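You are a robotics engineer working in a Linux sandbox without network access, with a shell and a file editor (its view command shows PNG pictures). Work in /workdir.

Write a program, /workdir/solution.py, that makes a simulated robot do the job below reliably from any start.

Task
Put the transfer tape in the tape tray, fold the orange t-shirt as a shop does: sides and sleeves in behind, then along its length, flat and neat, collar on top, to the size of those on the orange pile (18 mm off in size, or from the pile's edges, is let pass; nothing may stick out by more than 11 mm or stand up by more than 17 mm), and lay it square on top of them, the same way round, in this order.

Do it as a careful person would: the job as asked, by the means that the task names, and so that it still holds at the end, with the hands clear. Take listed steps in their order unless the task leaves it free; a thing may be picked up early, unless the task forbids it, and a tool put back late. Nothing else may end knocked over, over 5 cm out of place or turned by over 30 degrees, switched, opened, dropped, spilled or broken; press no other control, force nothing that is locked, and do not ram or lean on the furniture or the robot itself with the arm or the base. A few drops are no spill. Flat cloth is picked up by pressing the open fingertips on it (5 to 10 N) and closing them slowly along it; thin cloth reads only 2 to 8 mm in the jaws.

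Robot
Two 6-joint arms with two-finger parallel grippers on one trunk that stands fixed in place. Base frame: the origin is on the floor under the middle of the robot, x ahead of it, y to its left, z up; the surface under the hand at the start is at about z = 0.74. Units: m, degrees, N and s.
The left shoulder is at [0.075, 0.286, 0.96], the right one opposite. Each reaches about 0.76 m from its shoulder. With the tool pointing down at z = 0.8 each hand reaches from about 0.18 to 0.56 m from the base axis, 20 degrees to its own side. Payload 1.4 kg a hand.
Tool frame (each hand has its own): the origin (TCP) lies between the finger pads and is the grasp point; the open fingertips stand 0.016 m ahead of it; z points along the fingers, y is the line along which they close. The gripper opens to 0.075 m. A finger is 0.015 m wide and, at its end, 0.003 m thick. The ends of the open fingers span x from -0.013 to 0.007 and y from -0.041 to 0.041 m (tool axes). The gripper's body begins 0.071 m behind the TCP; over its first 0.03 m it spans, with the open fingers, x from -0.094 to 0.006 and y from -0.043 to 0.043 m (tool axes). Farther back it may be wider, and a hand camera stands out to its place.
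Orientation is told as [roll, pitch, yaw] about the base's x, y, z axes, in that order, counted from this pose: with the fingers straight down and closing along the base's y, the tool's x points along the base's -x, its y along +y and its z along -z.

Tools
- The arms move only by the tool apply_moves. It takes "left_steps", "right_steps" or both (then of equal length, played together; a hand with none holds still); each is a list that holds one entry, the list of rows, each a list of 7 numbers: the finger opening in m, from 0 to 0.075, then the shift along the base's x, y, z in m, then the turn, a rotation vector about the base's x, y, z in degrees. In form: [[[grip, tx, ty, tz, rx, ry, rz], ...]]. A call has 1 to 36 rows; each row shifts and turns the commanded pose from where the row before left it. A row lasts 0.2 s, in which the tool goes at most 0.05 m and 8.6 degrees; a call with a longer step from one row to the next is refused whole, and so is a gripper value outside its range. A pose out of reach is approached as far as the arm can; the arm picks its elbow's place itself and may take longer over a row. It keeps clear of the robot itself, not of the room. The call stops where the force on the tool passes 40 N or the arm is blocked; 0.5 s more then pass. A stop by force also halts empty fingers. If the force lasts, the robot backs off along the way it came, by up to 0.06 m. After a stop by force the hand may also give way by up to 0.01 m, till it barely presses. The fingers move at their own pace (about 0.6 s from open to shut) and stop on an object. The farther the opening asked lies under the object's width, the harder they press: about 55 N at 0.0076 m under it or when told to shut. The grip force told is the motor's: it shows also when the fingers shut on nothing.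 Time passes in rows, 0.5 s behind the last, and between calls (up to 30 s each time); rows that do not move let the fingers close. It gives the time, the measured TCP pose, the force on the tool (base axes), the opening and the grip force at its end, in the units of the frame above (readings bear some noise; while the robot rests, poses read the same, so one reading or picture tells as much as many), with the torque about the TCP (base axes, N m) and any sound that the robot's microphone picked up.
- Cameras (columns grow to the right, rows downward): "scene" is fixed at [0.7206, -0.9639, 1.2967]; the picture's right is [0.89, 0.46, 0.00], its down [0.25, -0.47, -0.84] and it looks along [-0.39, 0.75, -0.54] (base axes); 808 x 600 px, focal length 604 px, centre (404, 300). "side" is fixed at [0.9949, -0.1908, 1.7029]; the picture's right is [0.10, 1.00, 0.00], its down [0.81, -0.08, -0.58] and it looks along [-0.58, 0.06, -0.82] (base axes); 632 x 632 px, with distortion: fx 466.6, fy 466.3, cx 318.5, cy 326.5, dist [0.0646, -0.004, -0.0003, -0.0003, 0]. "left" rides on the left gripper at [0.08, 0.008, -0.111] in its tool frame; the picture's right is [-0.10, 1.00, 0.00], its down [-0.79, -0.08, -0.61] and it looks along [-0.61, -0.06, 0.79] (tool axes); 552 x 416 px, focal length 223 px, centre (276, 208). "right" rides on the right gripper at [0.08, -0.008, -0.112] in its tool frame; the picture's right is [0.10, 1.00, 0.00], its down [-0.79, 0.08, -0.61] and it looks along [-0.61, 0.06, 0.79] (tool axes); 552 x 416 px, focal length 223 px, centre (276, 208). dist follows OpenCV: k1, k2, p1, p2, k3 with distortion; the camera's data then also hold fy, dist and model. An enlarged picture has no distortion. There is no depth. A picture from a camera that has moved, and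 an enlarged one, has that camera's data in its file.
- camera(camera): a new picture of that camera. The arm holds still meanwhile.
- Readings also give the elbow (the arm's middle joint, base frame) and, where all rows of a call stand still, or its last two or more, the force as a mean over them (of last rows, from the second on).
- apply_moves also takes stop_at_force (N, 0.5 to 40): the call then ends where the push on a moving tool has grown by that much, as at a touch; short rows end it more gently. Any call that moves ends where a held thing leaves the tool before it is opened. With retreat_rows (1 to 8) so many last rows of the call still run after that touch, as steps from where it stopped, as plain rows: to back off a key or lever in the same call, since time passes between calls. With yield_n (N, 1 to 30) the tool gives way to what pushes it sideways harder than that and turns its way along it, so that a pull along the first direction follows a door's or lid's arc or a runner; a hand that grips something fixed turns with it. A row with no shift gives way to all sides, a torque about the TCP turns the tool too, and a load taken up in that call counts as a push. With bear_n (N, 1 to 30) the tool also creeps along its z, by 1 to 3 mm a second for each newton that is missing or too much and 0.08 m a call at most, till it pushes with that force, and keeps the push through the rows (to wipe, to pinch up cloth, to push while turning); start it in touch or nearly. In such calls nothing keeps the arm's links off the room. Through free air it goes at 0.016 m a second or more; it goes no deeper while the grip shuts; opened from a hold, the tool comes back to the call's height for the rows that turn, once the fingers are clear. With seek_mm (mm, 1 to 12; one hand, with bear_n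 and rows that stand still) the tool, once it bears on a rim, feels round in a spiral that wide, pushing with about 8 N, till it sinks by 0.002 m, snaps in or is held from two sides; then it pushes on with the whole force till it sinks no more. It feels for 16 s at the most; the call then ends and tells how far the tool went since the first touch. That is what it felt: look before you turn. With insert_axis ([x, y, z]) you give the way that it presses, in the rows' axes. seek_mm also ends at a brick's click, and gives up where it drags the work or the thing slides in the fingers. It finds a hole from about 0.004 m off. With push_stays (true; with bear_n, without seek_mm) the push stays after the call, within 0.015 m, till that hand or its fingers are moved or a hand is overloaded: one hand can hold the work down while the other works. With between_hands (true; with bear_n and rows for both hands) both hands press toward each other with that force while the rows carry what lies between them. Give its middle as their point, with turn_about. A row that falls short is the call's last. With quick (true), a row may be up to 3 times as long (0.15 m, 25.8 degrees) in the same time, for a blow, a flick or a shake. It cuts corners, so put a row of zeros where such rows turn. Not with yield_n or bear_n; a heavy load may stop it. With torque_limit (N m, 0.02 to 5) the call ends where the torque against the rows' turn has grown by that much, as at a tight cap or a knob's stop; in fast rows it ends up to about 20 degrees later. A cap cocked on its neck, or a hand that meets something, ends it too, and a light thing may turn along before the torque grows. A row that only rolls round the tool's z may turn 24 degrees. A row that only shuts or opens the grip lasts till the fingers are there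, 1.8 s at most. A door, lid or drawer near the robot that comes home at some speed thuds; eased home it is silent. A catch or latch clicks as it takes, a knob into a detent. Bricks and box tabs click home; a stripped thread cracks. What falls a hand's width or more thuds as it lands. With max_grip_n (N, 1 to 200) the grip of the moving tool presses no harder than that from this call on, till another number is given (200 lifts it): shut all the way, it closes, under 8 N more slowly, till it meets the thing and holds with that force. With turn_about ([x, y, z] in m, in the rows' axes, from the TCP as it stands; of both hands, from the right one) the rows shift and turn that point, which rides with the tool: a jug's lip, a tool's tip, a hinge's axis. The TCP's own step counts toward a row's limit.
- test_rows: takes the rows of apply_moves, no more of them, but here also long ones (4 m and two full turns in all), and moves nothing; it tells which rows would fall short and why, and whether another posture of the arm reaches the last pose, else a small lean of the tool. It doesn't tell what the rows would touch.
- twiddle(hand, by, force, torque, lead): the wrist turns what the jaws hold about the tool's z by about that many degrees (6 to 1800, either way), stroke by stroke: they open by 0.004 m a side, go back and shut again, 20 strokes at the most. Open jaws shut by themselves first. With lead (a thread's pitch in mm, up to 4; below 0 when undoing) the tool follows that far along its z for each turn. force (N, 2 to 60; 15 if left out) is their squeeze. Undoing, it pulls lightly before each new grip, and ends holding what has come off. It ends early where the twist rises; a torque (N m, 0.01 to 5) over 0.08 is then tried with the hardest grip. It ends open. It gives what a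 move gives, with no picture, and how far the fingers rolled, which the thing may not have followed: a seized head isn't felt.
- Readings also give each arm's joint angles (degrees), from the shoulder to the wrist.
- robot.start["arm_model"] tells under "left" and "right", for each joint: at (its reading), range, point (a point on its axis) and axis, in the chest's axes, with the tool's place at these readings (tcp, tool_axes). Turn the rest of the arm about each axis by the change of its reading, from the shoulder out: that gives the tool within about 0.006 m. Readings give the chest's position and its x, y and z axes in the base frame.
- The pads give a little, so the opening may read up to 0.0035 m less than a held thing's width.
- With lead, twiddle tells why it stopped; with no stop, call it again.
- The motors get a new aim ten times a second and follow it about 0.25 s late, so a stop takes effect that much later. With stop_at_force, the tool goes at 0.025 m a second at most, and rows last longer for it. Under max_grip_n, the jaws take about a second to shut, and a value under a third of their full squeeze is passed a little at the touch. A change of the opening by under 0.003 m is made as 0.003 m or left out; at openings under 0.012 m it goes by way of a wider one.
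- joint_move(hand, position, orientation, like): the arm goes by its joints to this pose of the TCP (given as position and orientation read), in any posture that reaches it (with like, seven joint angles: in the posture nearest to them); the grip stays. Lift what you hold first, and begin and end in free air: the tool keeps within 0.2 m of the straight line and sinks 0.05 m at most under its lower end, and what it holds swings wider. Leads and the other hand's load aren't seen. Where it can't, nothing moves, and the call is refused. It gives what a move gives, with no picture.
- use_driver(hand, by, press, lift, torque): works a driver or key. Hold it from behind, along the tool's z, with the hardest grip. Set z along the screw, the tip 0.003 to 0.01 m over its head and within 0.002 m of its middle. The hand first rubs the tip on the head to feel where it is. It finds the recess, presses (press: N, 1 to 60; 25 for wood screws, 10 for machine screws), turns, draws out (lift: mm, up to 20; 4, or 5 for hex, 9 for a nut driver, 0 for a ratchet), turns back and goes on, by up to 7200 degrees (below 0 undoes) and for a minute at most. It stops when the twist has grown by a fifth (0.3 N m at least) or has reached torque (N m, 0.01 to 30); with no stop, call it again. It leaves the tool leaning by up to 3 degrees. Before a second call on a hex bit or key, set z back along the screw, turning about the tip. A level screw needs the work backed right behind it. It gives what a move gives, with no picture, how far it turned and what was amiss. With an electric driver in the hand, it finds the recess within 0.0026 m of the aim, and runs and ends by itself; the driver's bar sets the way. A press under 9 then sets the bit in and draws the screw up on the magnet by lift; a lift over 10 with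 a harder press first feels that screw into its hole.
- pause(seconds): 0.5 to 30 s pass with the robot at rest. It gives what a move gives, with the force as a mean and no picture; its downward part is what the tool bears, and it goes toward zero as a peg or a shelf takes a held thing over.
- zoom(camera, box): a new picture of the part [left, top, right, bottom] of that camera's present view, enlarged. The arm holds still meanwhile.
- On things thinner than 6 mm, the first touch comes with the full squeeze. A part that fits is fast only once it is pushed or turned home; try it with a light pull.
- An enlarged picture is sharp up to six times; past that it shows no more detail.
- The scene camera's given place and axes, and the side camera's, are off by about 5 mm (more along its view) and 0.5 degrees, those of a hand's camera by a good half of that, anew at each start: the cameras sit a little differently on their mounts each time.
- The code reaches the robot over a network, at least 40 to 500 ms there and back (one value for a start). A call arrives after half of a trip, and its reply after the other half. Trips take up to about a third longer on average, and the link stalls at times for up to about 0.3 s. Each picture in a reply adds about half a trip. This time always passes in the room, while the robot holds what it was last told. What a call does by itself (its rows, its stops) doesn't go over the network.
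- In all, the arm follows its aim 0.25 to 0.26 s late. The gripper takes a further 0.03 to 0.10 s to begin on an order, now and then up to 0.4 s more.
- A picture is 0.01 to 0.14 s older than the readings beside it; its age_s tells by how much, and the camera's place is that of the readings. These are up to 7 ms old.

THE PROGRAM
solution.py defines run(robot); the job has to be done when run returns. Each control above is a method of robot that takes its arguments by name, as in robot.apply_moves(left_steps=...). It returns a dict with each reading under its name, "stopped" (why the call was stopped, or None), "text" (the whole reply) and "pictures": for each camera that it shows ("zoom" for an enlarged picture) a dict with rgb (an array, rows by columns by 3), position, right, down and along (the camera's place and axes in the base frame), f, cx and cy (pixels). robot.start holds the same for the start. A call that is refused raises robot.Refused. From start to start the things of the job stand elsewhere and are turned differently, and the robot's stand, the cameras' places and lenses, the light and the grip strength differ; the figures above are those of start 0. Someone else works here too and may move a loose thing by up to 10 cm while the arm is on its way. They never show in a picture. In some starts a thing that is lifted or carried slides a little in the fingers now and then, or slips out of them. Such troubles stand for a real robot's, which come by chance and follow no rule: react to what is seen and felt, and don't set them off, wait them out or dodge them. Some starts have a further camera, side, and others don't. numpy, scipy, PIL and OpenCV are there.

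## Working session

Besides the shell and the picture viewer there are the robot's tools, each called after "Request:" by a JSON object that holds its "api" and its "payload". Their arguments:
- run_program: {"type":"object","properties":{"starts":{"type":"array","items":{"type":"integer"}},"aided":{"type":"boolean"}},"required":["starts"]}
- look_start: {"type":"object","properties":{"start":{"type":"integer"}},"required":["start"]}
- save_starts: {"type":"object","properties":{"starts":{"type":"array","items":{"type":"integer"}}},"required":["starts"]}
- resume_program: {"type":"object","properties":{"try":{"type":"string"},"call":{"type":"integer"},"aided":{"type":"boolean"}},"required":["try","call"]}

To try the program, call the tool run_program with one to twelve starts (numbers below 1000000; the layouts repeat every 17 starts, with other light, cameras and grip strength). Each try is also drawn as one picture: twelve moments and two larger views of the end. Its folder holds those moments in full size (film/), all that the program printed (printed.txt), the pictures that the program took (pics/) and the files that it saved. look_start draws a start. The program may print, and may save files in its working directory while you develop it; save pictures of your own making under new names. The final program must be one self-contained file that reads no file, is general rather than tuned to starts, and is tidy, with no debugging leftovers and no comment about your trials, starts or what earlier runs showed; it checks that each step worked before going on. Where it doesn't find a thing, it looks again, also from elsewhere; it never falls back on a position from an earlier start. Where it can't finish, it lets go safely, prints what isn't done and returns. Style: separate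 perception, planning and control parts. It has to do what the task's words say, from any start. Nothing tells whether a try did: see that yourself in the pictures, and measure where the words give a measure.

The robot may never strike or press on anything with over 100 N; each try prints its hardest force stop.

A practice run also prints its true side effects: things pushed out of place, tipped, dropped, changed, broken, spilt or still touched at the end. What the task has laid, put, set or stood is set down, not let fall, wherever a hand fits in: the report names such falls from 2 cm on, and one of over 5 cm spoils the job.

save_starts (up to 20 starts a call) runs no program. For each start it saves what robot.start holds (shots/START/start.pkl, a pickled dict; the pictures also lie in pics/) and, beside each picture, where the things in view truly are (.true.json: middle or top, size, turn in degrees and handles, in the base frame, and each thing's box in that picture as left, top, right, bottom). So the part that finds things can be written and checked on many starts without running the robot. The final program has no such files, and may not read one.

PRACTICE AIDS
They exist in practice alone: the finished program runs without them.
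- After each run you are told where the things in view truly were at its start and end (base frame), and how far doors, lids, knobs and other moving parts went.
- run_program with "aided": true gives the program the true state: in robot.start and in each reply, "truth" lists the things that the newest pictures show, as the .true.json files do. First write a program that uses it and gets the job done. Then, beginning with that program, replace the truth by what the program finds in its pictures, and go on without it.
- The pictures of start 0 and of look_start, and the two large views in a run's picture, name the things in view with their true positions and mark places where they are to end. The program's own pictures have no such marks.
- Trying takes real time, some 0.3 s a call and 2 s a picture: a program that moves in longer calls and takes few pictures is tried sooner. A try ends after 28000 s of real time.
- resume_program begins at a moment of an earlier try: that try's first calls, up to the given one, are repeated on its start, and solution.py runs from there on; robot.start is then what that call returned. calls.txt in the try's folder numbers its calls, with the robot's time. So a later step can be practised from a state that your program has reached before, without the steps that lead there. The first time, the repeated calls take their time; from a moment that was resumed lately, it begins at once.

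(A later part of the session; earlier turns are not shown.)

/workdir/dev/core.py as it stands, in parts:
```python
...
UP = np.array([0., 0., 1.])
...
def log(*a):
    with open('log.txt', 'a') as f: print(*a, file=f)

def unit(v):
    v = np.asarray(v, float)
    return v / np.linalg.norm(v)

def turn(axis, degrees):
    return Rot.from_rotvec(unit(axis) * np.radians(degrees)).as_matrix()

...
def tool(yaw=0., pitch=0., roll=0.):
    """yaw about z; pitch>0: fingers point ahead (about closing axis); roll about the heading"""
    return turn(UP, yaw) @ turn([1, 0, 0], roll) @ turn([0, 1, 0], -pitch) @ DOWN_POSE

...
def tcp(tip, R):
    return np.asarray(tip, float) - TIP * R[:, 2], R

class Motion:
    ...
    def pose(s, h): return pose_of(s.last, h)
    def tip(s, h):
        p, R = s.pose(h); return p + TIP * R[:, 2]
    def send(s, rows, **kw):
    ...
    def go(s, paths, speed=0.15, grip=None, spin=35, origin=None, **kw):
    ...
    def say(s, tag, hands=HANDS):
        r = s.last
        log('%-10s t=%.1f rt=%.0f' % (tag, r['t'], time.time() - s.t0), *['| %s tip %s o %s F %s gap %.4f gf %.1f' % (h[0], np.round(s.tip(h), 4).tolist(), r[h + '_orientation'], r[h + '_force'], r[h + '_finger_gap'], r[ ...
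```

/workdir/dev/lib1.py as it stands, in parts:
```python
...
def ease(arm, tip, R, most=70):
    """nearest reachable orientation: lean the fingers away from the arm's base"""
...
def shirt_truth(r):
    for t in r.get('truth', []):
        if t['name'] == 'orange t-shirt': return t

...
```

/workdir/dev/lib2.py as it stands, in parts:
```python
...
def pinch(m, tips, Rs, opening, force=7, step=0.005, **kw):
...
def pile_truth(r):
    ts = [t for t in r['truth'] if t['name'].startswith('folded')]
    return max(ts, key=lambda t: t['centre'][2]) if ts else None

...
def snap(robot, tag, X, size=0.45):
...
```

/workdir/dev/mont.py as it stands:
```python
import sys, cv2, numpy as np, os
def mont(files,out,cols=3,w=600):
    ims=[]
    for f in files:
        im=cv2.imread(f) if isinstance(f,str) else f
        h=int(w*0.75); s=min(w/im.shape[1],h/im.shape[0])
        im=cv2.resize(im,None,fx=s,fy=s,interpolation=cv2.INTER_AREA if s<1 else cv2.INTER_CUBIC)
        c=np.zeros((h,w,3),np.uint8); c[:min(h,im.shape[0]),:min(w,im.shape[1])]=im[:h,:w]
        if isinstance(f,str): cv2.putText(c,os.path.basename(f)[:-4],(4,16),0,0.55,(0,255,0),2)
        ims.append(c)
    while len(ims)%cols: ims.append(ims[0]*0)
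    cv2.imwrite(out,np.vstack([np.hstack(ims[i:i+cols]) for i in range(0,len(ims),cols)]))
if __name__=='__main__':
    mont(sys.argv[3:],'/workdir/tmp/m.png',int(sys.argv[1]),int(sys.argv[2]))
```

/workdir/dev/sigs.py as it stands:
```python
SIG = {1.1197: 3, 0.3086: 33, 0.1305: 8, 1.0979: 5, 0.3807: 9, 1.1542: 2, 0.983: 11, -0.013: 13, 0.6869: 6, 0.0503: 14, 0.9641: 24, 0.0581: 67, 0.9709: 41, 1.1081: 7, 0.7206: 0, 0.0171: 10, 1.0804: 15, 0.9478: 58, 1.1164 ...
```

View /workdir/tmp/m.png

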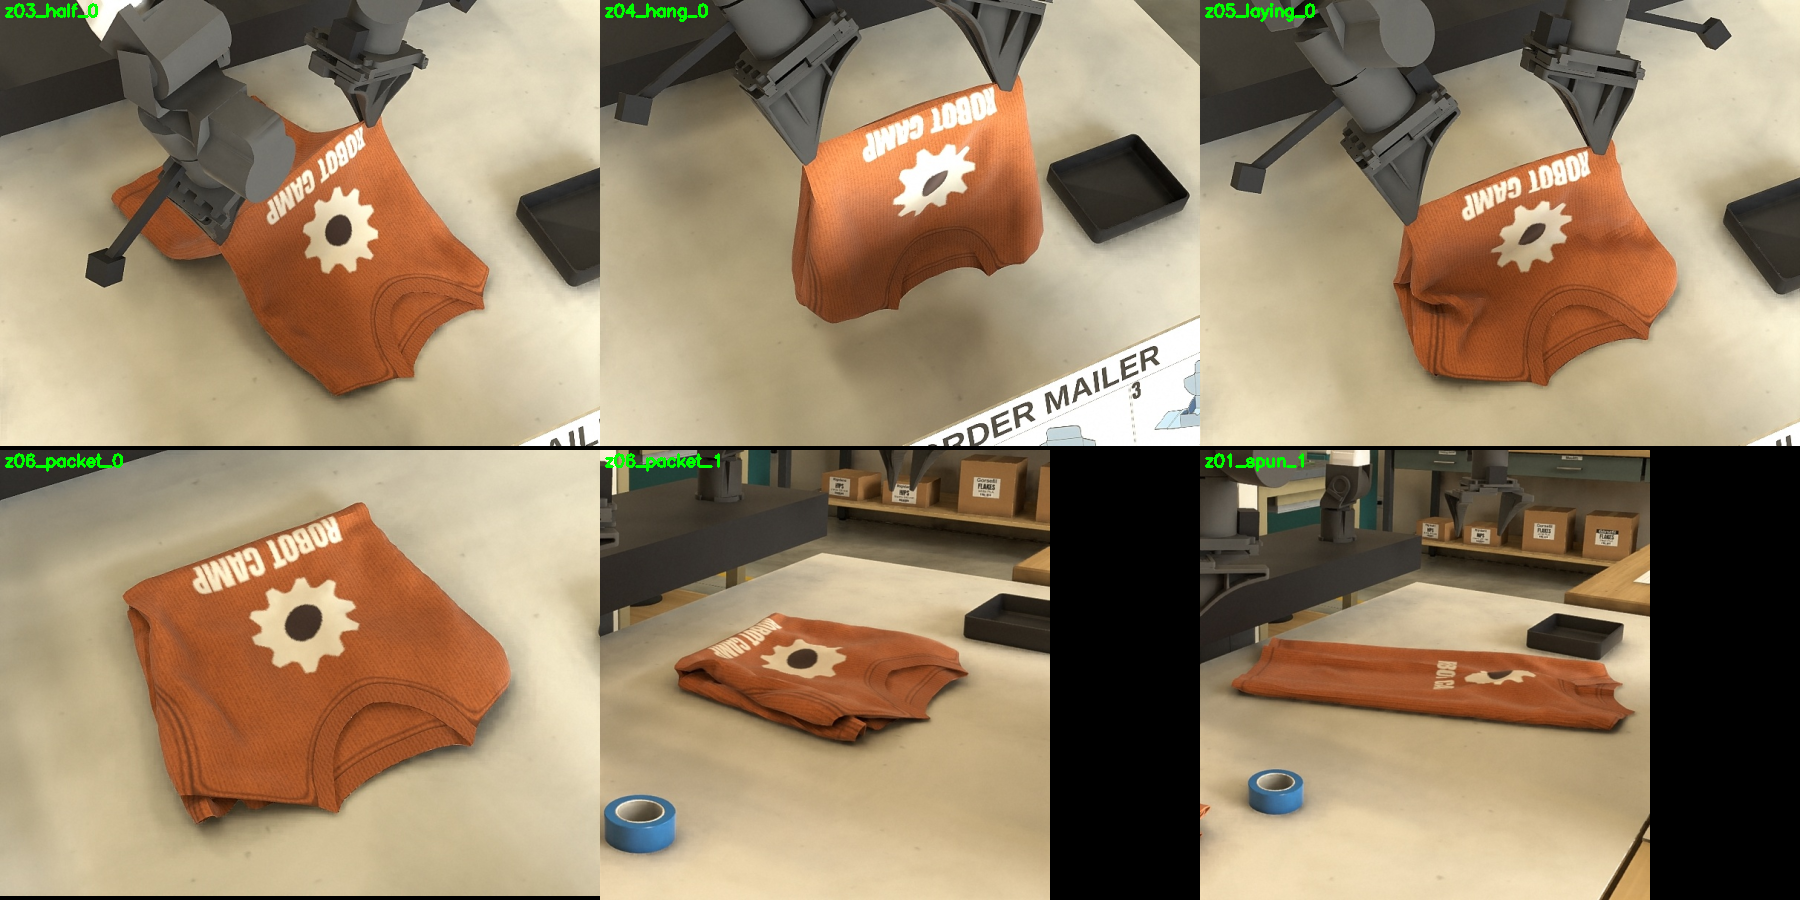

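```bash
cd /workdir/dev; cat > e6.py <<'E'
def run(robot):
    m = Motion(robot); h = 'right'
    r = robot.camera(camera='scene'); t = shirt_truth(r); pile = pile_truth(r); log(t, pile)
    tape = [x for x in r['truth'] if x['name'] == 'transfer tape'][0]; p = np.array(tape['centre'])
    R = tool(0, 0)
    m.go({h: [tcp(p + 0.08 * UP, R), tcp(np.r_[p[:2], 0.747], R)]}, grip={h: 0.075})
    m.send({h: [[0.0, 0, 0, 0, 0, 0, 0]]}, max_grip_n=15); m.say('tape', [h])
    m.go({h: [tcp(p + 0.15 * UP, R), tcp([0.2, 0.02, 0.9], tool(30)), ease(m.arm[h], [0.2, 0.2, 0.9], tool(60)), ease(m.arm[h], [0.2, 0.2, 0.752], tool(60))]}, speed=0.2)
    m.send({h: [[0.075, 0, 0, 0, 0, 0, 0]]}, max_grip_n=200)
    m.go({h: [ease(m.arm[h], [0.2, 0.2, 0.86], tool(60)), tcp([0.28, 0, 0.86], tool(90))]}, speed=0.2)
    c = np.array(t['corners']); o = np.argsort(c[:, 0]); e = c[o[:2]].mean(0); e[2] = 0.742
    def T(lean, yaw=0): return turn(UP, yaw) @ turn([0, 1, 0], -lean) @ tool(90)
    g = e + [0.012, 0, 0.012]
    m.go({h: [tcp(g + 0.03 * UP, T(15))]}, grip={h: 0.05})
    pinch(m, {h: g}, {h: T(15)}, 0.05, 8, step=0.013, insert_axis=[0, 0, -1])
    snap(robot, 'pinched', e + [0.1, 0, 0], 0.35)
    m.go({h: [tcp(e + [0.02, 0, 0.08], T(25))]}, speed=0.08)
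    snap(robot, 'lift8', e + [0.1, 0, 0.04], 0.35)
    m.go({h: [ease(m.arm[h], e + [0.06, 0, 0.16], T(25))]}, speed=0.08)
    snap(robot, 'lift16', e + [0.1, 0, 0.08], 0.35)
    m.go({h: [ease(m.arm[h], e + [0.13, -0.02, 0.27], T(30))]}, speed=0.08)
    snap(robot, 'lift27', e + [0.13, 0, 0.14], 0.4)
    m.say('top', [h])
E
cat core.py sigs.py lib1.py lib2.py e6.py > ../solution.py
```

```text
(no output)
```

Request:
{"api": "resume_program", "payload": {"try": "008_start41", "call": 66, "aided": true}}

```text
start 41: the program ran to its end; ended at 152 s after 23 calls; force stops 0; side effects: camp tee is still touched; camp tape was dropped, not set down; transfer tape was let fall 6 cm into its place; picture: runs/009_start41/film.png
truly, at the start (base frame, m): transfer tape middle [0.439, -0.358, 0.75], turned -157.0 degrees; tape tray top [0.5, 0.3, 0.744], turned -90.0 degrees; orange t-shirt middle [0.418, -0.103, 0.742], its own corners (two of the hem, then the upper outer ends) [[0.674, -0.29, 0.742], [0.681, 0.074, 0.743], [0.297, 0.174, 0.743], [0.286, -0.375, 0.743]], the middle of its top edge [0.194, -0.099, 0.742], 100% lying open; folded orange t-shirt middle [0.32, -0.545, 0.771], turned -82.0 degrees; folded orange t-shirt middle [0.322, -0.548, 0.75], turned -85.0 degrees; tape tray middle [0.5, 0.3, 0.754], turned -90.0 degrees
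truly, at the end (base frame, m): transfer tape middle [0.21, 0.194, 0.75], turned -82.0 degrees; tape tray top [0.5, 0.3, 0.744], turned -90.0 degrees; orange t-shirt middle [0.395, -0.007, 0.892], its own corners (two of the hem, then the upper outer ends) [[0.372, 0.009, 0.75], [0.4, -0.055, 0.762], [0.411, -0.039, 0.813], [0.337, 0.054, 0.774]], the middle of its top edge [0.485, 0.006, 0.826], 13% lying open; tape tray middle [0.5, 0.3, 0.754], turned -90.0 degrees
```

```bash
cd /workdir; d=$(ls -d runs/* | tail -1); cat $d/log.txt; tail -25 $d/calls.txt; python3 dev/mont.py 4 480 $d/z*_0.jpg $d/z*_1.jpg
```

```text
{'name': 'orange t-shirt', 'centre': [0.377, 0.009, 0.752], 'corners': [[0.489, -0.126, 0.755], [0.474, 0.137, 0.754], [0.262, 0.114, 0.767], [0.276, -0.107, 0.764]], 'top_z': 0.779, 'own_corners': [[0.491, 0.07, 0.749], [0.489, -0.126, 0.755], [0.442, -0.034, 0.745], [0.433, 0.035, 0.745]], 'lies_open': 0.33, 'neck': [0.496, 0.028, 0.745]} {'name': 'folded orange t-shirt', 'centre': [0.32, -0.545, 0.771], 'size': [0.215, 0.244, 0.021], 'yaw': -82.0, 'tilt': 0, 'foot_top_z': [0.761, 0.781]}
tape       t=126.4 rt=4 | r tip [0.4322, -0.3655, 0.7514] o [0.1, 0.1, 0.0] F [-0.5, 0.2, 1.1] gap 0.0499 gf 9.8
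   NOTE ["right hand out of reach, approached as far as the arm can: row 24 (row 24: the arm would meet the robot's body; short by 0.03 m and 2.0 degrees)"]
over       t=137.5 rt=13 | r tip [0.2796, 0.0015, 0.7598] o [-14.9, 0.6, 90.0] F [-0.1, -0.1, 0.8] gap 0.0499 gf 0.0
bear       t=139.6 rt=22 | r tip [0.2814, 0.0031, 0.7488] o [-15.2, 0.3, 89.8] F [-1.2, 0.3, 5.7] gap 0.0499 gf 0.0
closed     t=142.5 rt=38 | r tip [0.2855, 0.0048, 0.7458] o [-16.6, 0.2, 89.9] F [0.3, -0.1, 3.9] gap 0.0047 gf 52.1
  PIC pinched {'corners': [[0.488, -0.125, 0.756], [0.462, 0.147, 0.756], [0.258, 0.108, 0.766], [0.269, -0.098, 0.765]], 'own_corners': [[0.49, 0.069, 0.749], [0.488, -0.125, 0.756], [0.441, -0.035, 0.745], [0.432, 0.035, 0.745]], 'neck': [0.494, 0.028, 0.743], 'top_z': 0.777}
  PIC lift8 {'corners': [[0.465, -0.126, 0.758], [0.435, 0.147, 0.748], [0.242, 0.094, 0.792], [0.252, -0.09, 0.788]], 'own_corners': [[0.47, 0.07, 0.75], [0.465, -0.126, 0.758], [0.422, -0.034, 0.745], [0.413, 0.032, 0.745]], 'neck': [0.475, 0.027, 0.746], 'top_z': 0.832}
  PIC lift16 {'corners': [[0.471, -0.033, 0.747], [0.388, 0.137, 0.75], [0.262, -0.035, 0.868], [0.407, -0.12, 0.749]], 'own_corners': [[0.444, 0.068, 0.749], [0.411, -0.119, 0.757], [0.403, -0.018, 0.76], [0.407, 0.024, 0.772]], 'neck': [0.457, 0.025, 0.742], 'top_z': 0.92}
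  PIC lift27 {'corners': [[0.439, -0.111, 0.839], [0.433, 0.097, 0.823], [0.323, 0.072, 0.802], [0.404, -0.103, 0.869]], 'own_corners': [[0.368, 0.008, 0.75], [0.398, -0.058, 0.762], [0.409, -0.041, 0.813], [0.327, 0.059, 0.776]], 'neck': [0.481, 0.005, 0.824], 'top_z': 1.034}
top        t=150.9 rt=92 | r tip [0.399, -0.0154, 1.015] o [-30.0, -1.1, 90.0] F [-0.6, -0.7, -1.7] gap 0.0045 gf 51.8
65 120.4 s zoom
66 120.7 s zoom
67 120.9 s camera
68 123.9 s apply_moves
69 126.4 s apply_moves
70 131.9 s apply_moves
71 133.0 s apply_moves
72 135.1 s apply_moves
73 136.4 s apply_moves
74 137.5 s apply_moves
75 139.6 s apply_moves
76 142.5 s apply_moves
77 142.7 s camera
78 143.0 s zoom
79 143.2 s camera
80 143.5 s zoom
81 145.3 s apply_moves
82 145.5 s zoom
83 145.7 s zoom
84 147.9 s apply_moves
85 148.1 s zoom
86 148.3 s zoom
87 150.9 s apply_moves
88 151.2 s zoom
89 151.4 s zoom
```

View /workdir/tmp/m.png

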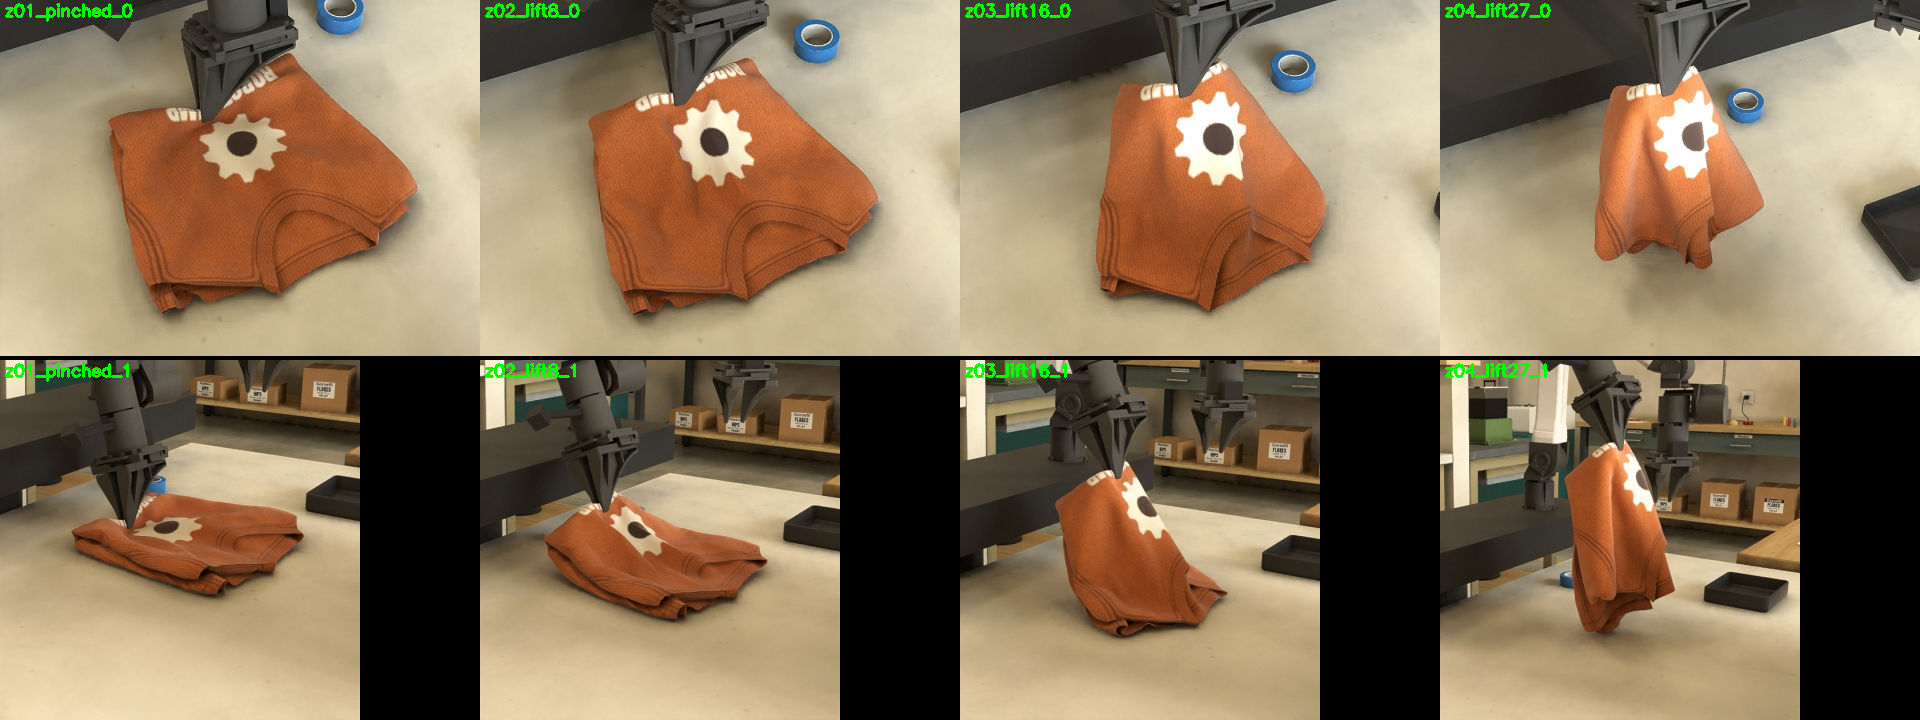

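```bash
cd /workdir/dev; cat > lib3.py <<'E'

def hermite(p0, d0, p1, d1, n=24):
    L = np.linalg.norm(p1 - p0); s = np.linspace(0, 1, n)[:, None]
    P = (2*s**3 - 3*s**2 + 1) * p0 + (s**3 - 2*s**2 + s) * L * d0 + (3*s**2 - 2*s**3) * p1 + (s**3 - s**2) * L * d1
    D = (6*s**2 - 6*s) * p0 + (3*s**2 - 4*s + 1) * L * d0 + (6*s - 6*s**2) * p1 + (3*s**2 - 2*s) * L * d1
    return P, D / np.linalg.norm(D, axis=1)[:, None]

def rect_of(t, heading):
    c = np.array(t['corners']); c[:, 2] = 0.742
    a = turn(UP, heading)[:, 0]; o = np.argsort(c @ a)
    a = unit(c[o[2:]].mean(0) - c[o[:2]].mean(0)); b = np.cross(UP, a)
    o2 = np.argsort(c @ b)
    return c.mean(0), a, b, (c[o[2:]].mean(0) - c[o[:2]].mean(0)) @ a, (c[o2[2:]].mean(0) - c[o2[:2]].mean(0)) @ b
E
cat > e7.py <<'E'
def run(robot):
    m = Motion(robot); h = 'right'
    r = robot.camera(camera='scene'); t = shirt_truth(r); pile = pile_truth(r); log(t, pile)
    c, a, b, L, W = rect_of(t, 0); log(c, a, L, W)
    yaw = np.degrees(np.arctan2(a[1], a[0]))
    g = c - 0.103 * b + 0.0 * a; g[2] = 0.754
    m.go({h: [tcp(g + 0.1 * UP, tool(yaw)), tcp(g + 0.03 * UP, tool(yaw))]}, grip={h: 0.055})
    pinch(m, {h: g}, {h: tool(yaw)}, 0.055, 8, step=0.014, insert_axis=[0, 0, -1])
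    snap(robot, 'pinched', c, 0.35)
    pc = np.array(pile['centre']); pc[2] = 0.742; pa = turn(UP, pile['yaw'] + 90)[:, 0]; pb = np.cross(UP, pa)
    g[2] = 0.742; e = pc - 0.1 * pb; T = 0.15
    P, D = hermite(g + T * b, -b, e + T * pb, -pb)
    H = P + T * D; s = np.r_[0, np.cumsum(np.linalg.norm(np.diff(H, axis=0), axis=1))]
    z = np.interp(s, [0, 0.06, s[-1] - 0.06, s[-1]], [0.75, 0.84, 0.845, 0.795])
    path = [ease(m.arm[h], np.r_[p[:2], zz], tool(np.degrees(np.arctan2(d[1], d[0])) + 90)) for p, d, zz in zip(H, D, z)]
    for i, (k0, k1) in enumerate([(1, 10), (10, 16), (16, 20), (20, 24)]):
        m.go({h: path[k0:k1]}, speed=0.08); m.say('drag', [h])
        snap(robot, 'drag%d' % i, P[k1 - 1] + 0.03 * UP, 0.4)
    m.send({h: [[0.03, 0, 0, 0, 0, 0, 0]]})
    m.go({h: [ease(m.arm[h], m.tip(h) - 0.025 * pb + 0.01 * UP, m.pose(h)[1]), ease(m.arm[h], m.tip(h) - 0.03 * pb + 0.1 * UP, m.pose(h)[1]), tcp([0.3, -0.15, 0.92], tool(30))]}, speed=0.15)
    snap(robot, 'done', pc + 0.04 * UP, 0.35)
E
cat core.py sigs.py lib1.py lib2.py lib3.py e7.py > ../solution.py
```

```text
(no output)
```

Request:
{"api": "resume_program", "payload": {"try": "009_start41", "call": 72, "aided": true}}

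```text
start 41: the program crashed; ended at 147 s after 9 calls; force stops 0; side effects: camp tee is still touched; camp tape was dropped, not set down; transfer tape was let fall 6 cm into its place; picture: runs/010_start41/film.png
truly, at the start (base frame, m): transfer tape middle [0.439, -0.358, 0.75], turned -157.0 degrees; tape tray top [0.5, 0.3, 0.744], turned -90.0 degrees; orange t-shirt middle [0.418, -0.103, 0.742], its own corners (two of the hem, then the upper outer ends) [[0.674, -0.29, 0.742], [0.681, 0.074, 0.743], [0.297, 0.174, 0.743], [0.286, -0.375, 0.743]], the middle of its top edge [0.194, -0.099, 0.742], 100% lying open; folded orange t-shirt middle [0.32, -0.545, 0.771], turned -82.0 degrees; folded orange t-shirt middle [0.322, -0.548, 0.75], turned -85.0 degrees; tape tray middle [0.5, 0.3, 0.754], turned -90.0 degrees
truly, at the end (base frame, m): transfer tape middle [0.21, 0.194, 0.75], turned -82.0 degrees; tape tray top [0.5, 0.3, 0.744], turned -90.0 degrees; orange t-shirt middle [0.378, -0.003, 0.752], its own corners (two of the hem, then the upper outer ends) [[0.49, 0.058, 0.748], [0.492, -0.133, 0.756], [0.442, -0.047, 0.745], [0.432, 0.024, 0.745]], the middle of its top edge [0.495, 0.017, 0.743], 33% lying open; tape tray middle [0.5, 0.3, 0.754], turned -90.0 degrees
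Traceback (most recent call last):
  File "solution.py", line 335, in run
    pc = np.array(pile['centre']); pc[2] = 0.742; pa = turn(UP, pile['yaw'] + 90)[:, 0]; pb = np.cross(UP, pa)
                  ~~~~^^^^^^^^^^
TypeError: 'NoneType' object is not subscriptable
```

```bash
cd /workdir; d=$(ls -d runs/* | tail -1); cat $d/log.txt; python3 dev/mont.py 4 480 $d/z*_0.jpg $d/z*_1.jpg
```

```text
{'name': 'orange t-shirt', 'centre': [0.377, 0.009, 0.752], 'corners': [[0.489, -0.126, 0.755], [0.474, 0.137, 0.754], [0.262, 0.114, 0.767], [0.276, -0.107, 0.764]], 'top_z': 0.779, 'own_corners': [[0.491, 0.07, 0.749], [0.489, -0.126, 0.755], [0.442, -0.034, 0.745], [0.433, 0.035, 0.745]], 'lies_open': 0.33, 'neck': [0.496, 0.028, 0.745]} None
[0.37525 0.0045  0.742  ] [0.99995571 0.00941135 0.        ] 0.21250941155628847 0.2421257469171953
over       t=140.3 rt=5 | r tip [0.3772, -0.0993, 0.7616] o [0.0, -0.2, 0.1] F [0.7, 0.1, 0.0] gap 0.0549 gf 0.0
bear       t=142.4 rt=14 | r tip [0.3776, -0.0988, 0.7476] o [0.0, -0.2, 0.1] F [-0.6, -0.3, 4.7] gap 0.0547 gf 0.0
closed     t=145.9 rt=37 | r tip [0.3802, -0.0936, 0.747] o [1.3, -0.3, 0.5] F [-0.4, 0.5, 4.9] gap 0.0047 gf 51.5
  PIC pinched {'corners': [[0.492, -0.133, 0.756], [0.467, 0.131, 0.751], [0.263, 0.101, 0.77], [0.281, -0.12, 0.768]], 'own_corners': [[0.49, 0.058, 0.748], [0.492, -0.133, 0.756], [0.442, -0.047, 0.745], [0.432, 0.024, 0.745]], 'neck': [0.495, 0.017, 0.743], 'top_z': 0.782}
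```

View /workdir/tmp/m.png

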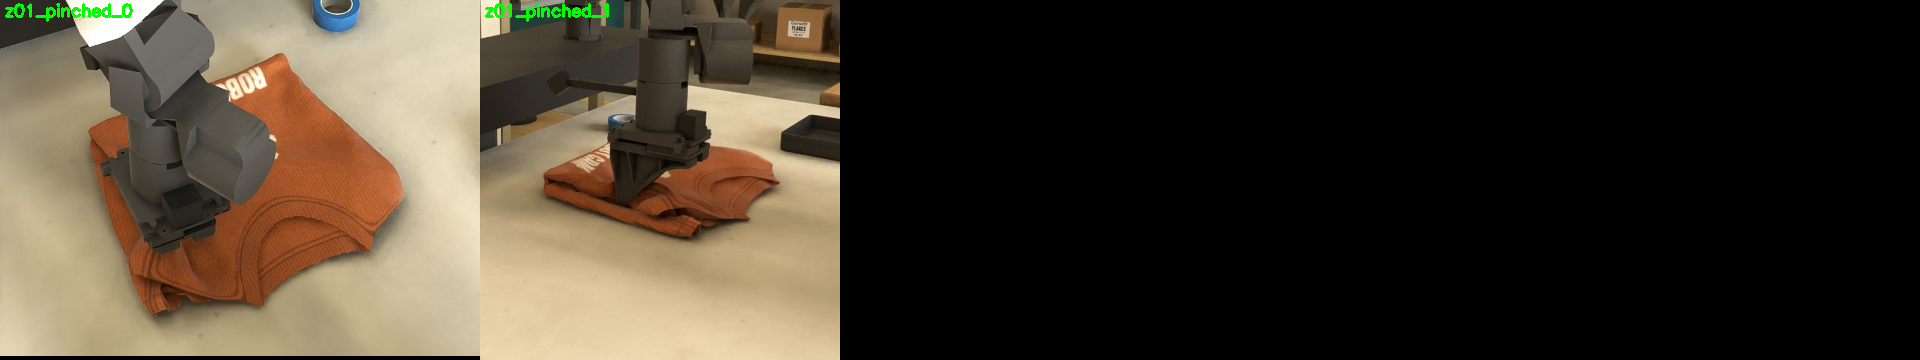

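```bash
cd /workdir/dev; tail -3 ../runs/010_start41/calls.txt; python3 - <<'E'
s=open('e7.py').read()
s=s.replace("pile = pile_truth(r)","pile = {'centre': [0.32, -0.545, 0.771], 'yaw': -82.0}")
open('e7.py','w').write(s)
import re
a=s.index("    g = c - 0.103"); b=s.index("    pc = np")
open('e7b.py','w').write(s[:a]+"    g = m.tip(h); b = np.array([0,1.,0])\n"+s[b:])
E
cat core.py sigs.py lib1.py lib2.py lib3.py e7b.py > ../solution.py
```

```text
79 146.4 s zoom
80 146.7 s camera
81 146.9 s zoom
```

Request:
{"api": "resume_program", "payload": {"try": "010_start41", "call": 77, "aided": true}}

```text
start 41: the program ran to its end; ended at 169 s after 19 calls; force stops 0; side effects: camp tape was dropped, not set down; transfer tape was let fall 6 cm into its place; picture: runs/011_start41/film.png
truly, at the start (base frame, m): transfer tape middle [0.439, -0.358, 0.75], turned -157.0 degrees; tape tray top [0.5, 0.3, 0.744], turned -90.0 degrees; orange t-shirt middle [0.418, -0.103, 0.742], its own corners (two of the hem, then the upper outer ends) [[0.674, -0.29, 0.742], [0.681, 0.074, 0.743], [0.297, 0.174, 0.743], [0.286, -0.375, 0.743]], the middle of its top edge [0.194, -0.099, 0.742], 100% lying open; folded orange t-shirt middle [0.32, -0.545, 0.771], turned -82.0 degrees; folded orange t-shirt middle [0.322, -0.548, 0.75], turned -85.0 degrees; tape tray middle [0.5, 0.3, 0.754], turned -90.0 degrees
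truly, at the end (base frame, m): transfer tape middle [0.21, 0.194, 0.75], turned -82.0 degrees; tape tray top [0.5, 0.3, 0.744], turned -90.0 degrees; orange t-shirt middle [0.316, -0.471, 0.776], its own corners (two of the hem, then the upper outer ends) [[0.347, -0.285, 0.753], [0.435, -0.435, 0.742], [0.388, -0.563, 0.782], [0.342, -0.356, 0.746]], the middle of its top edge [0.428, -0.501, 0.783], 37% lying open; tape tray middle [0.5, 0.3, 0.754], turned -90.0 degrees; folded orange t-shirt middle [0.32, -0.546, 0.771], turned -82.0 degrees; folded orange t-shirt middle [0.322, -0.548, 0.75], turned -85.0 degrees
```

```bash
cd /workdir; d=$(ls -d runs/* | tail -1); cat $d/log.txt; python3 dev/mont.py 5 400 $d/z*_0.jpg $d/z*_1.jpg
```

```text
{'name': 'orange t-shirt', 'centre': [0.378, -0.003, 0.752], 'corners': [[0.492, -0.133, 0.756], [0.467, 0.131, 0.751], [0.263, 0.101, 0.77], [0.281, -0.12, 0.768]], 'top_z': 0.782, 'own_corners': [[0.49, 0.058, 0.748], [0.492, -0.133, 0.756], [0.442, -0.047, 0.745], [0.432, 0.024, 0.745]], 'lies_open': 0.33, 'neck': [0.495, 0.017, 0.743]} {'centre': [0.32, -0.545, 0.771], 'yaw': -82.0}
[ 0.37575 -0.00525  0.742  ] [0.99916204 0.04092953 0.        ] 0.20767402341169203 0.24317677854146477
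drag       t=150.9 rt=27 | r tip [0.3132, -0.3117, 0.831] o [-1.3, 1.0, -12.1] F [-0.2, 1.6, -0.6] gap 0.0047 gf 52.1
  PIC drag0 {'corners': [[0.517, -0.211, 0.758], [0.397, 0.015, 0.749], [0.223, -0.107, 0.772], [0.381, -0.363, 0.847]], 'own_corners': [[0.44, -0.035, 0.751], [0.517, -0.211, 0.758], [0.373, -0.308, 0.773], [0.4, -0.092, 0.745]], 'neck': [0.436, -0.242, 0.758], 'top_z': 0.864}
drag       t=155.3 rt=59 | r tip [0.2957, -0.4523, 0.842] o [-0.6, -0.6, -9.8] F [-0.4, 0.5, -0.5] gap 0.0047 gf 51.9
  PIC drag1 {'corners': [[0.491, -0.338, 0.758], [0.353, -0.122, 0.749], [0.189, -0.256, 0.771], [0.348, -0.493, 0.853]], 'own_corners': [[0.4, -0.167, 0.751], [0.491, -0.338, 0.758], [0.356, -0.436, 0.786], [0.365, -0.229, 0.745]], 'neck': [0.411, -0.376, 0.761], 'top_z': 0.875}
drag       t=158.1 rt=77 | r tip [0.3023, -0.549, 0.8465] o [0.6, 0.2, -3.0] F [-0.7, 1.4, -0.3] gap 0.0047 gf 51.6
  PIC drag2 {'corners': [[0.475, -0.399, 0.752], [0.311, -0.191, 0.748], [0.183, -0.363, 0.765], [0.379, -0.583, 0.856]], 'own_corners': [[0.367, -0.224, 0.753], [0.475, -0.399, 0.752], [0.362, -0.516, 0.79], [0.349, -0.293, 0.745]], 'neck': [0.411, -0.44, 0.784], 'top_z': 0.877}
drag       t=161.2 rt=99 | r tip [0.3337, -0.6384, 0.7946] o [0.9, 0.3, 7.2] F [1.4, -1.2, -0.3] gap 0.0047 gf 52.0
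  PIC drag3 {'corners': [[0.457, -0.546, 0.783], [0.294, -0.264, 0.754], [0.189, -0.449, 0.782], [0.314, -0.64, 0.803]], 'own_corners': [[0.346, -0.285, 0.753], [0.435, -0.435, 0.742], [0.387, -0.561, 0.782], [0.342, -0.356, 0.748]], 'neck': [0.427, -0.495, 0.785], 'top_z': 0.824}
  PIC done {'corners': [[0.425, -0.657, 0.78], [0.347, -0.285, 0.753], [0.187, -0.447, 0.775], [0.314, -0.649, 0.788]], 'own_corners': [[0.347, -0.285, 0.753], [0.435, -0.435, 0.742], [0.388, -0.563, 0.782], [0.342, -0.356, 0.746]], 'neck': [0.428, -0.501, 0.783], 'top_z': 0.819}
```

View /workdir/tmp/m.png

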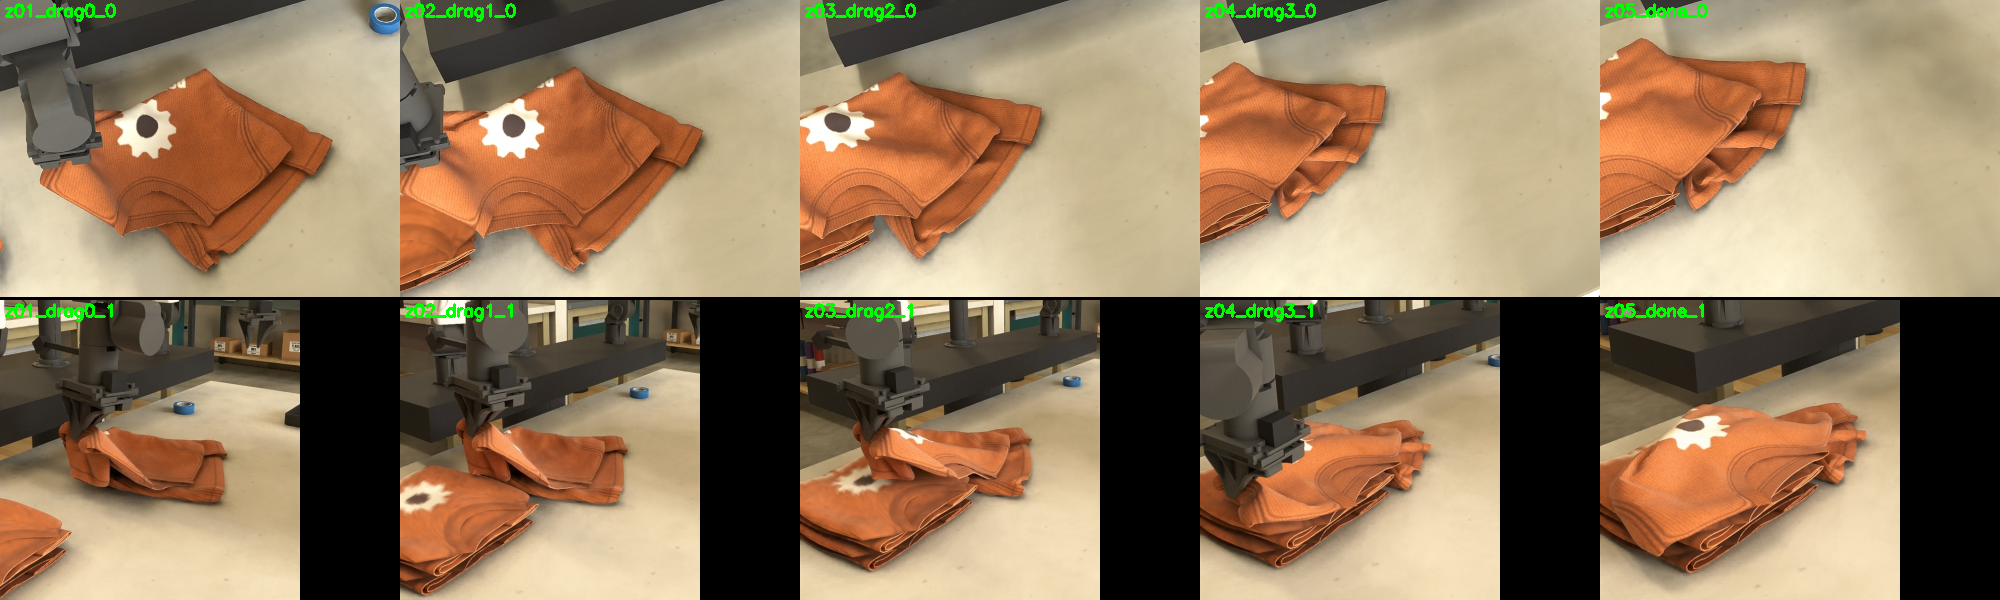

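```bash
cd /workdir/dev; cat >> lib3.py <<'E'

def bez(ps, n=20):
    from math import comb
    s = np.linspace(0, 1, n)[:, None]; k = len(ps) - 1; ps = [np.asarray(p, float) for p in ps]
    P = sum(comb(k, i) * s**i * (1 - s)**(k - i) * p for i, p in enumerate(ps))
    D = sum(comb(k - 1, i) * s**i * (1 - s)**(k - 1 - i) * (ps[i + 1] - ps[i]) for i in range(k))
    return P, np.degrees(np.unwrap(np.arctan2(D[:, 1], D[:, 0])))

def dirv(deg): return np.array([np.cos(np.radians(deg)), np.sin(np.radians(deg))])
def wrap(a): return (a + 180) % 360 - 180
E
cat > e8.py <<'E'
def run(robot):
    m = Motion(robot); h = 'right'; m.grip[h] = 0
    pc = np.array([0.32, -0.545]); ph = 8; T = 0.16
    g = m.tip(h)[:2]; P0 = g + T * dirv(2)
    P1 = pc - 0.112 * dirv(ph) + T * dirv(ph)
    P, A = bez([P0, P0 + 0.2 * dirv(-70), P1 + 0.27 * dirv(ph), P1], 22)
    sw = np.linspace(-178, A[0], 9)[:-1]
    P = np.vstack([np.tile(P0, (8, 1)), P]); A = np.r_[sw, A]
    H = P + T * np.array([dirv(a) for a in A]); s = np.r_[0, np.cumsum(np.linalg.norm(np.diff(H, axis=0), axis=1))]
    z = np.interp(s, [0, 0.05, s[-1] - 0.45, s[-1] - 0.36, s[-1] - 0.05, s[-1]], [0.81, 0.78, 0.78, 0.83, 0.84, 0.795])
    path = [ease(m.arm[h], np.r_[p, zz], tool(a + 180 + 90)) if 0 else ease(m.arm[h], np.r_[p, zz], tool(min(a + 270, 135))) for p, a, zz in zip(H, A, z)]
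    log(np.c_[H, A, z].round(3))
    for i, (k0, k1) in enumerate([(1, 9), (9, 18), (18, 23), (23, 27), (27, 30)]):
        m.go({h: path[k0:k1]}, speed=0.09); m.say('drag', [h])
        snap(robot, 'drag%d' % i, np.r_[P[k1 - 1], 0.77], 0.4)
    m.send({h: [[0.03, 0, 0, 0, 0, 0, 0]]})
    pa = np.r_[dirv(ph), 0]
    m.go({h: [ease(m.arm[h], m.tip(h) - 0.02 * pa + 0.01 * UP, m.pose(h)[1]), ease(m.arm[h], m.tip(h) - 0.02 * pa + 0.1 * UP, m.pose(h)[1]), tcp([0.3, -0.15, 0.92], tool(30))]}, speed=0.15)
    snap(robot, 'done', np.r_[pc, 0.79], 0.35)
E
cat core.py sigs.py lib1.py lib2.py lib3.py e8.py > ../solution.py
```

```text
(no output)
```

Request:
{"api": "resume_program", "payload": {"try": "009_start41", "call": 81, "aided": true}}

```text
start 41: the program ran to its end; ended at 166 s after 21 calls; force stops 0; side effects: camp tee is still touched; camp tape was dropped, not set down; transfer tape was let fall 6 cm into its place; picture: runs/012_start41/film.png
truly, at the start (base frame, m): transfer tape middle [0.439, -0.358, 0.75], turned -157.0 degrees; tape tray top [0.5, 0.3, 0.744], turned -90.0 degrees; orange t-shirt middle [0.418, -0.103, 0.742], its own corners (two of the hem, then the upper outer ends) [[0.674, -0.29, 0.742], [0.681, 0.074, 0.743], [0.297, 0.174, 0.743], [0.286, -0.375, 0.743]], the middle of its top edge [0.194, -0.099, 0.742], 100% lying open; folded orange t-shirt middle [0.32, -0.545, 0.771], turned -82.0 degrees; folded orange t-shirt middle [0.322, -0.548, 0.75], turned -85.0 degrees; tape tray middle [0.5, 0.3, 0.754], turned -90.0 degrees
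truly, at the end (base frame, m): transfer tape middle [0.21, 0.194, 0.75], turned -82.0 degrees; tape tray top [0.5, 0.3, 0.744], turned -90.0 degrees; orange t-shirt middle [0.49, -0.156, 0.755], its own corners (two of the hem, then the upper outer ends) [[0.466, -0.021, 0.751], [0.639, -0.11, 0.758], [0.538, -0.108, 0.745], [0.486, -0.082, 0.748]], the middle of its top edge [0.509, -0.043, 0.745], 27% lying open; tape tray middle [0.5, 0.3, 0.754], turned -90.0 degrees; folded orange t-shirt middle [0.32, -0.545, 0.771], turned -82.0 degrees; folded orange t-shirt middle [0.322, -0.548, 0.75], turned -85.0 degrees; mailer leaflet middle [0.821, -0.02, 0.873], turned 90.0 degrees
```

```bash
cd /workdir; d=$(ls -d runs/* | tail -1); cat $d/log.txt; python3 dev/mont.py 4 480 $d/z*_0.jpg $d/z*_1.jpg
```

```text
unreachable [ 0.51614118 -0.20278982  0.78      ]
unreachable [ 0.52540712 -0.23374004  0.78      ]
unreachable [ 0.53379673 -0.26589886  0.78      ]
unreachable [ 0.54098696 -0.29897232  0.78      ]
unreachable [ 0.54660754 -0.33266454  0.78      ]
unreachable [ 0.5502395 -0.3666694  0.78     ]
unreachable [ 0.55140949 -0.40065835  0.78      ]
unreachable [ 0.54958173 -0.43426135  0.78561701]
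unreachable [ 0.54415124 -0.46703646  0.80407365]
unreachable [ 0.53444692 -0.49842264  0.82232486]
unreachable [ 0.51976335 -0.52767211  0.8306101 ]
unreachable [ 0.49945746 -0.55377116  0.8316768 ]
unreachable [ 0.47316057 -0.57539732  0.8327751 ]
unreachable [ 0.44112421 -0.59103546  0.83392509]
unreachable [ 0.40455415 -0.59942172  0.83513539]
unreachable [ 0.36552062 -0.60028181  0.83639484]
unreachable [ 0.32611706 -0.59480187  0.83767815]
unreachable [ 0.2873548  -0.58515619  0.83896668]
unreachable [ 0.24879572 -0.57337809  0.83254357]
unreachable [ 0.20908998 -0.56058739  0.795     ]
[[ 2.81000e-01 -1.00000e-03 -1.78000e+02  8.10000e-01]
 [ 2.87000e-01 -3.80000e-02 -1.64500e+02  7.87000e-01]
 [ 3.01000e-01 -7.30000e-02 -1.51000e+02  7.80000e-01]
 [ 3.23000e-01 -1.03000e-01 -1.37500e+02  7.80000e-01]
 [ 3.52000e-01 -1.28000e-01 -1.24000e+02  7.80000e-01]
 [ 3.85000e-01 -1.45000e-01 -1.10500e+02  7.80000e-01]
 [ 4.22000e-01 -1.54000e-01 -9.70000e+01  7.80000e-01]
 [ 4.59000e-01 -1.54000e-01 -8.35000e+01  7.80000e-01]
 [ 4.96000e-01 -1.46000e-01 -7.00000e+01  7.80000e-01]
 [ 5.06000e-01 -1.73000e-01 -6.99390e+01  7.80000e-01]
 [ 5.16000e-01 -2.03000e-01 -7.02130e+01  7.80000e-01]
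 [ 5.25000e-01 -2.34000e-01 -7.07900e+01  7.80000e-01]
 [ 5.34000e-01 -2.66000e-01 -7.16570e+01  7.80000e-01]
 [ 5.41000e-01 -2.99000e-01 -7.28220e+01  7.80000e-01]
 [ 5.47000e-01 -3.33000e-01 -7.43110e+01  7.80000e-01]
 [ 5.50000e-01 -3.67000e-01 -7.61640e+01  7.80000e-01]
 [ 5.51000e-01 -4.01000e-01 -7.84390e+01  7.80000e-01]
 [ 5.50000e-01 -4.34000e-01 -8.12190e+01  7.86000e-01]
 [ 5.44000e-01 -4.67000e-01 -8.46100e+01  8.04000e-01]
 [ 5.34000e-01 -4.98000e-01 -8.87470e+01  8.22000e-01]
 [ 5.20000e-01 -5.28000e-01 -9.37920e+01  8.31000e-01]
 [ 4.99000e-01 -5.54000e-01 -9.99200e+01  8.32000e-01]
 [ 4.73000e-01 -5.75000e-01 -1.07279e+02  8.33000e-01]
 [ 4.41000e-01 -5.91000e-01 -1.15913e+02  8.34000e-01]
 [ 4.05000e-01 -5.99000e-01 -1.25652e+02  8.35000e-01]
 [ 3.66000e-01 -6.00000e-01 -1.36039e+02  8.36000e-01]
 [ 3.26000e-01 -5.95000e-01 -1.46407e+02  8.38000e-01]
 [ 2.87000e-01 -5.85000e-01 -1.56095e+02  8.39000e-01]
 [ 2.49000e-01 -5.73000e-01 -1.64675e+02  8.33000e-01]
 [ 2.09000e-01 -5.61000e-01 -1.72000e+02  7.95000e-01]]
drag       t=153.9 rt=49 | r tip [0.4964, -0.1446, 0.7855] o [-0.9, -0.5, 134.1] F [-1.7, 0.5, -0.1] gap 0.0043 gf 52.1
  PIC drag0 {'corners': [[0.593, -0.037, 0.756], [0.398, 0.032, 0.763], [0.34, -0.073, 0.755], [0.512, -0.228, 0.769]], 'own_corners': [[0.407, 0.02, 0.75], [0.593, -0.037, 0.756], [0.494, -0.049, 0.745], [0.437, -0.033, 0.749]], 'neck': [0.451, 0.019, 0.745], 'top_z': 0.819}
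   NOTE ['right hand out of reach, approached as far as the arm can: row 7 (row 7: joint 6 at its end (1 is at the shoulder); short by 0.018 m and 1.0 degrees)']
drag       t=157.1 rt=70 | r tip [0.5139, -0.1986, 0.7745] o [-25.3, 15.1, 131.7] F [0.4, 0.4, -0.2] gap 0.0043 gf 51.9
  PIC drag1 {'corners': [[0.623, -0.072, 0.757], [0.377, -0.014, 0.75], [0.371, -0.092, 0.76], [0.52, -0.265, 0.746]], 'own_corners': [[0.442, -0.003, 0.751], [0.623, -0.072, 0.757], [0.523, -0.078, 0.745], [0.47, -0.059, 0.75]], 'neck': [0.487, -0.016, 0.745], 'top_z': 0.79}
   NOTE ['right hand out of reach, approached as far as the arm can: row 1 (row 1: joint 6 at its end (1 is at the shoulder); short by 0.011 m and 1.0 degrees)']
drag       t=158.5 rt=79 | r tip [0.5146, -0.2052, 0.7757] o [-24.9, 15.5, 131.1] F [0.0, 0.7, 0.1] gap 0.0043 gf 51.6
  PIC drag2 {'corners': [[0.628, -0.08, 0.757], [0.383, -0.016, 0.75], [0.378, -0.106, 0.756], [0.522, -0.271, 0.746]], 'own_corners': [[0.449, -0.008, 0.751], [0.628, -0.08, 0.757], [0.528, -0.084, 0.745], [0.475, -0.064, 0.75]], 'neck': [0.493, -0.022, 0.745], 'top_z': 0.791}
   NOTE ['right hand out of reach, approached as far as the arm can: row 1 (row 1: joint 6 at its end (1 is at the shoulder); short by 0.01 m and 1.0 degrees)']
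drag       t=159.9 rt=88 | r tip [0.5135, -0.2114, 0.7773] o [-24.6, 16.1, 130.5] F [0.4, -0.2, -0.6] gap 0.0043 gf 52.0
  PIC drag3 {'corners': [[0.632, -0.087, 0.757], [0.388, -0.018, 0.75], [0.38, -0.107, 0.756], [0.523, -0.277, 0.746]], 'own_corners': [[0.453, -0.011, 0.751], [0.632, -0.087, 0.757], [0.531, -0.089, 0.745], [0.479, -0.068, 0.75]], 'neck': [0.497, -0.026, 0.745], 'top_z': 0.793}
   NOTE ['right hand out of reach, approached as far as the arm can: row 2 (row 2: joint 6 at its end (1 is at the shoulder); short by 0.011 m and 0.0 degrees)']
drag       t=161.4 rt=97 | r tip [0.4982, -0.2323, 0.7813] o [-23.6, 16.3, 128.7] F [-1.0, 1.0, -0.1] gap 0.0043 gf 51.9
  PIC drag4 {'corners': [[0.639, -0.11, 0.757], [0.401, -0.022, 0.75], [0.4, -0.241, 0.765], [0.521, -0.296, 0.745]], 'own_corners': [[0.467, -0.022, 0.751], [0.639, -0.11, 0.757], [0.538, -0.108, 0.745], [0.486, -0.083, 0.749]], 'neck': [0.509, -0.044, 0.745], 'top_z': 0.798}
unreachable [ 0.47871246 -0.23681164  0.79194591]
unreachable [ 0.47871246 -0.23681164  0.88194591]
   NOTE ['right hand out of reach, approached as far as the arm can: row 5 (row 5: joint 6 at its end (1 is at the shoulder); short by 0.003 m and 3.0 degrees)']
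  PIC done {'corners': [[0.639, -0.11, 0.758], [0.4, -0.022, 0.748], [0.399, -0.243, 0.76], [0.522, -0.296, 0.747]], 'own_corners': [[0.466, -0.021, 0.751], [0.639, -0.11, 0.758], [0.538, -0.108, 0.745], [0.486, -0.082, 0.748]], 'neck': [0.509, -0.043, 0.745], 'top_z': 0.799}
```

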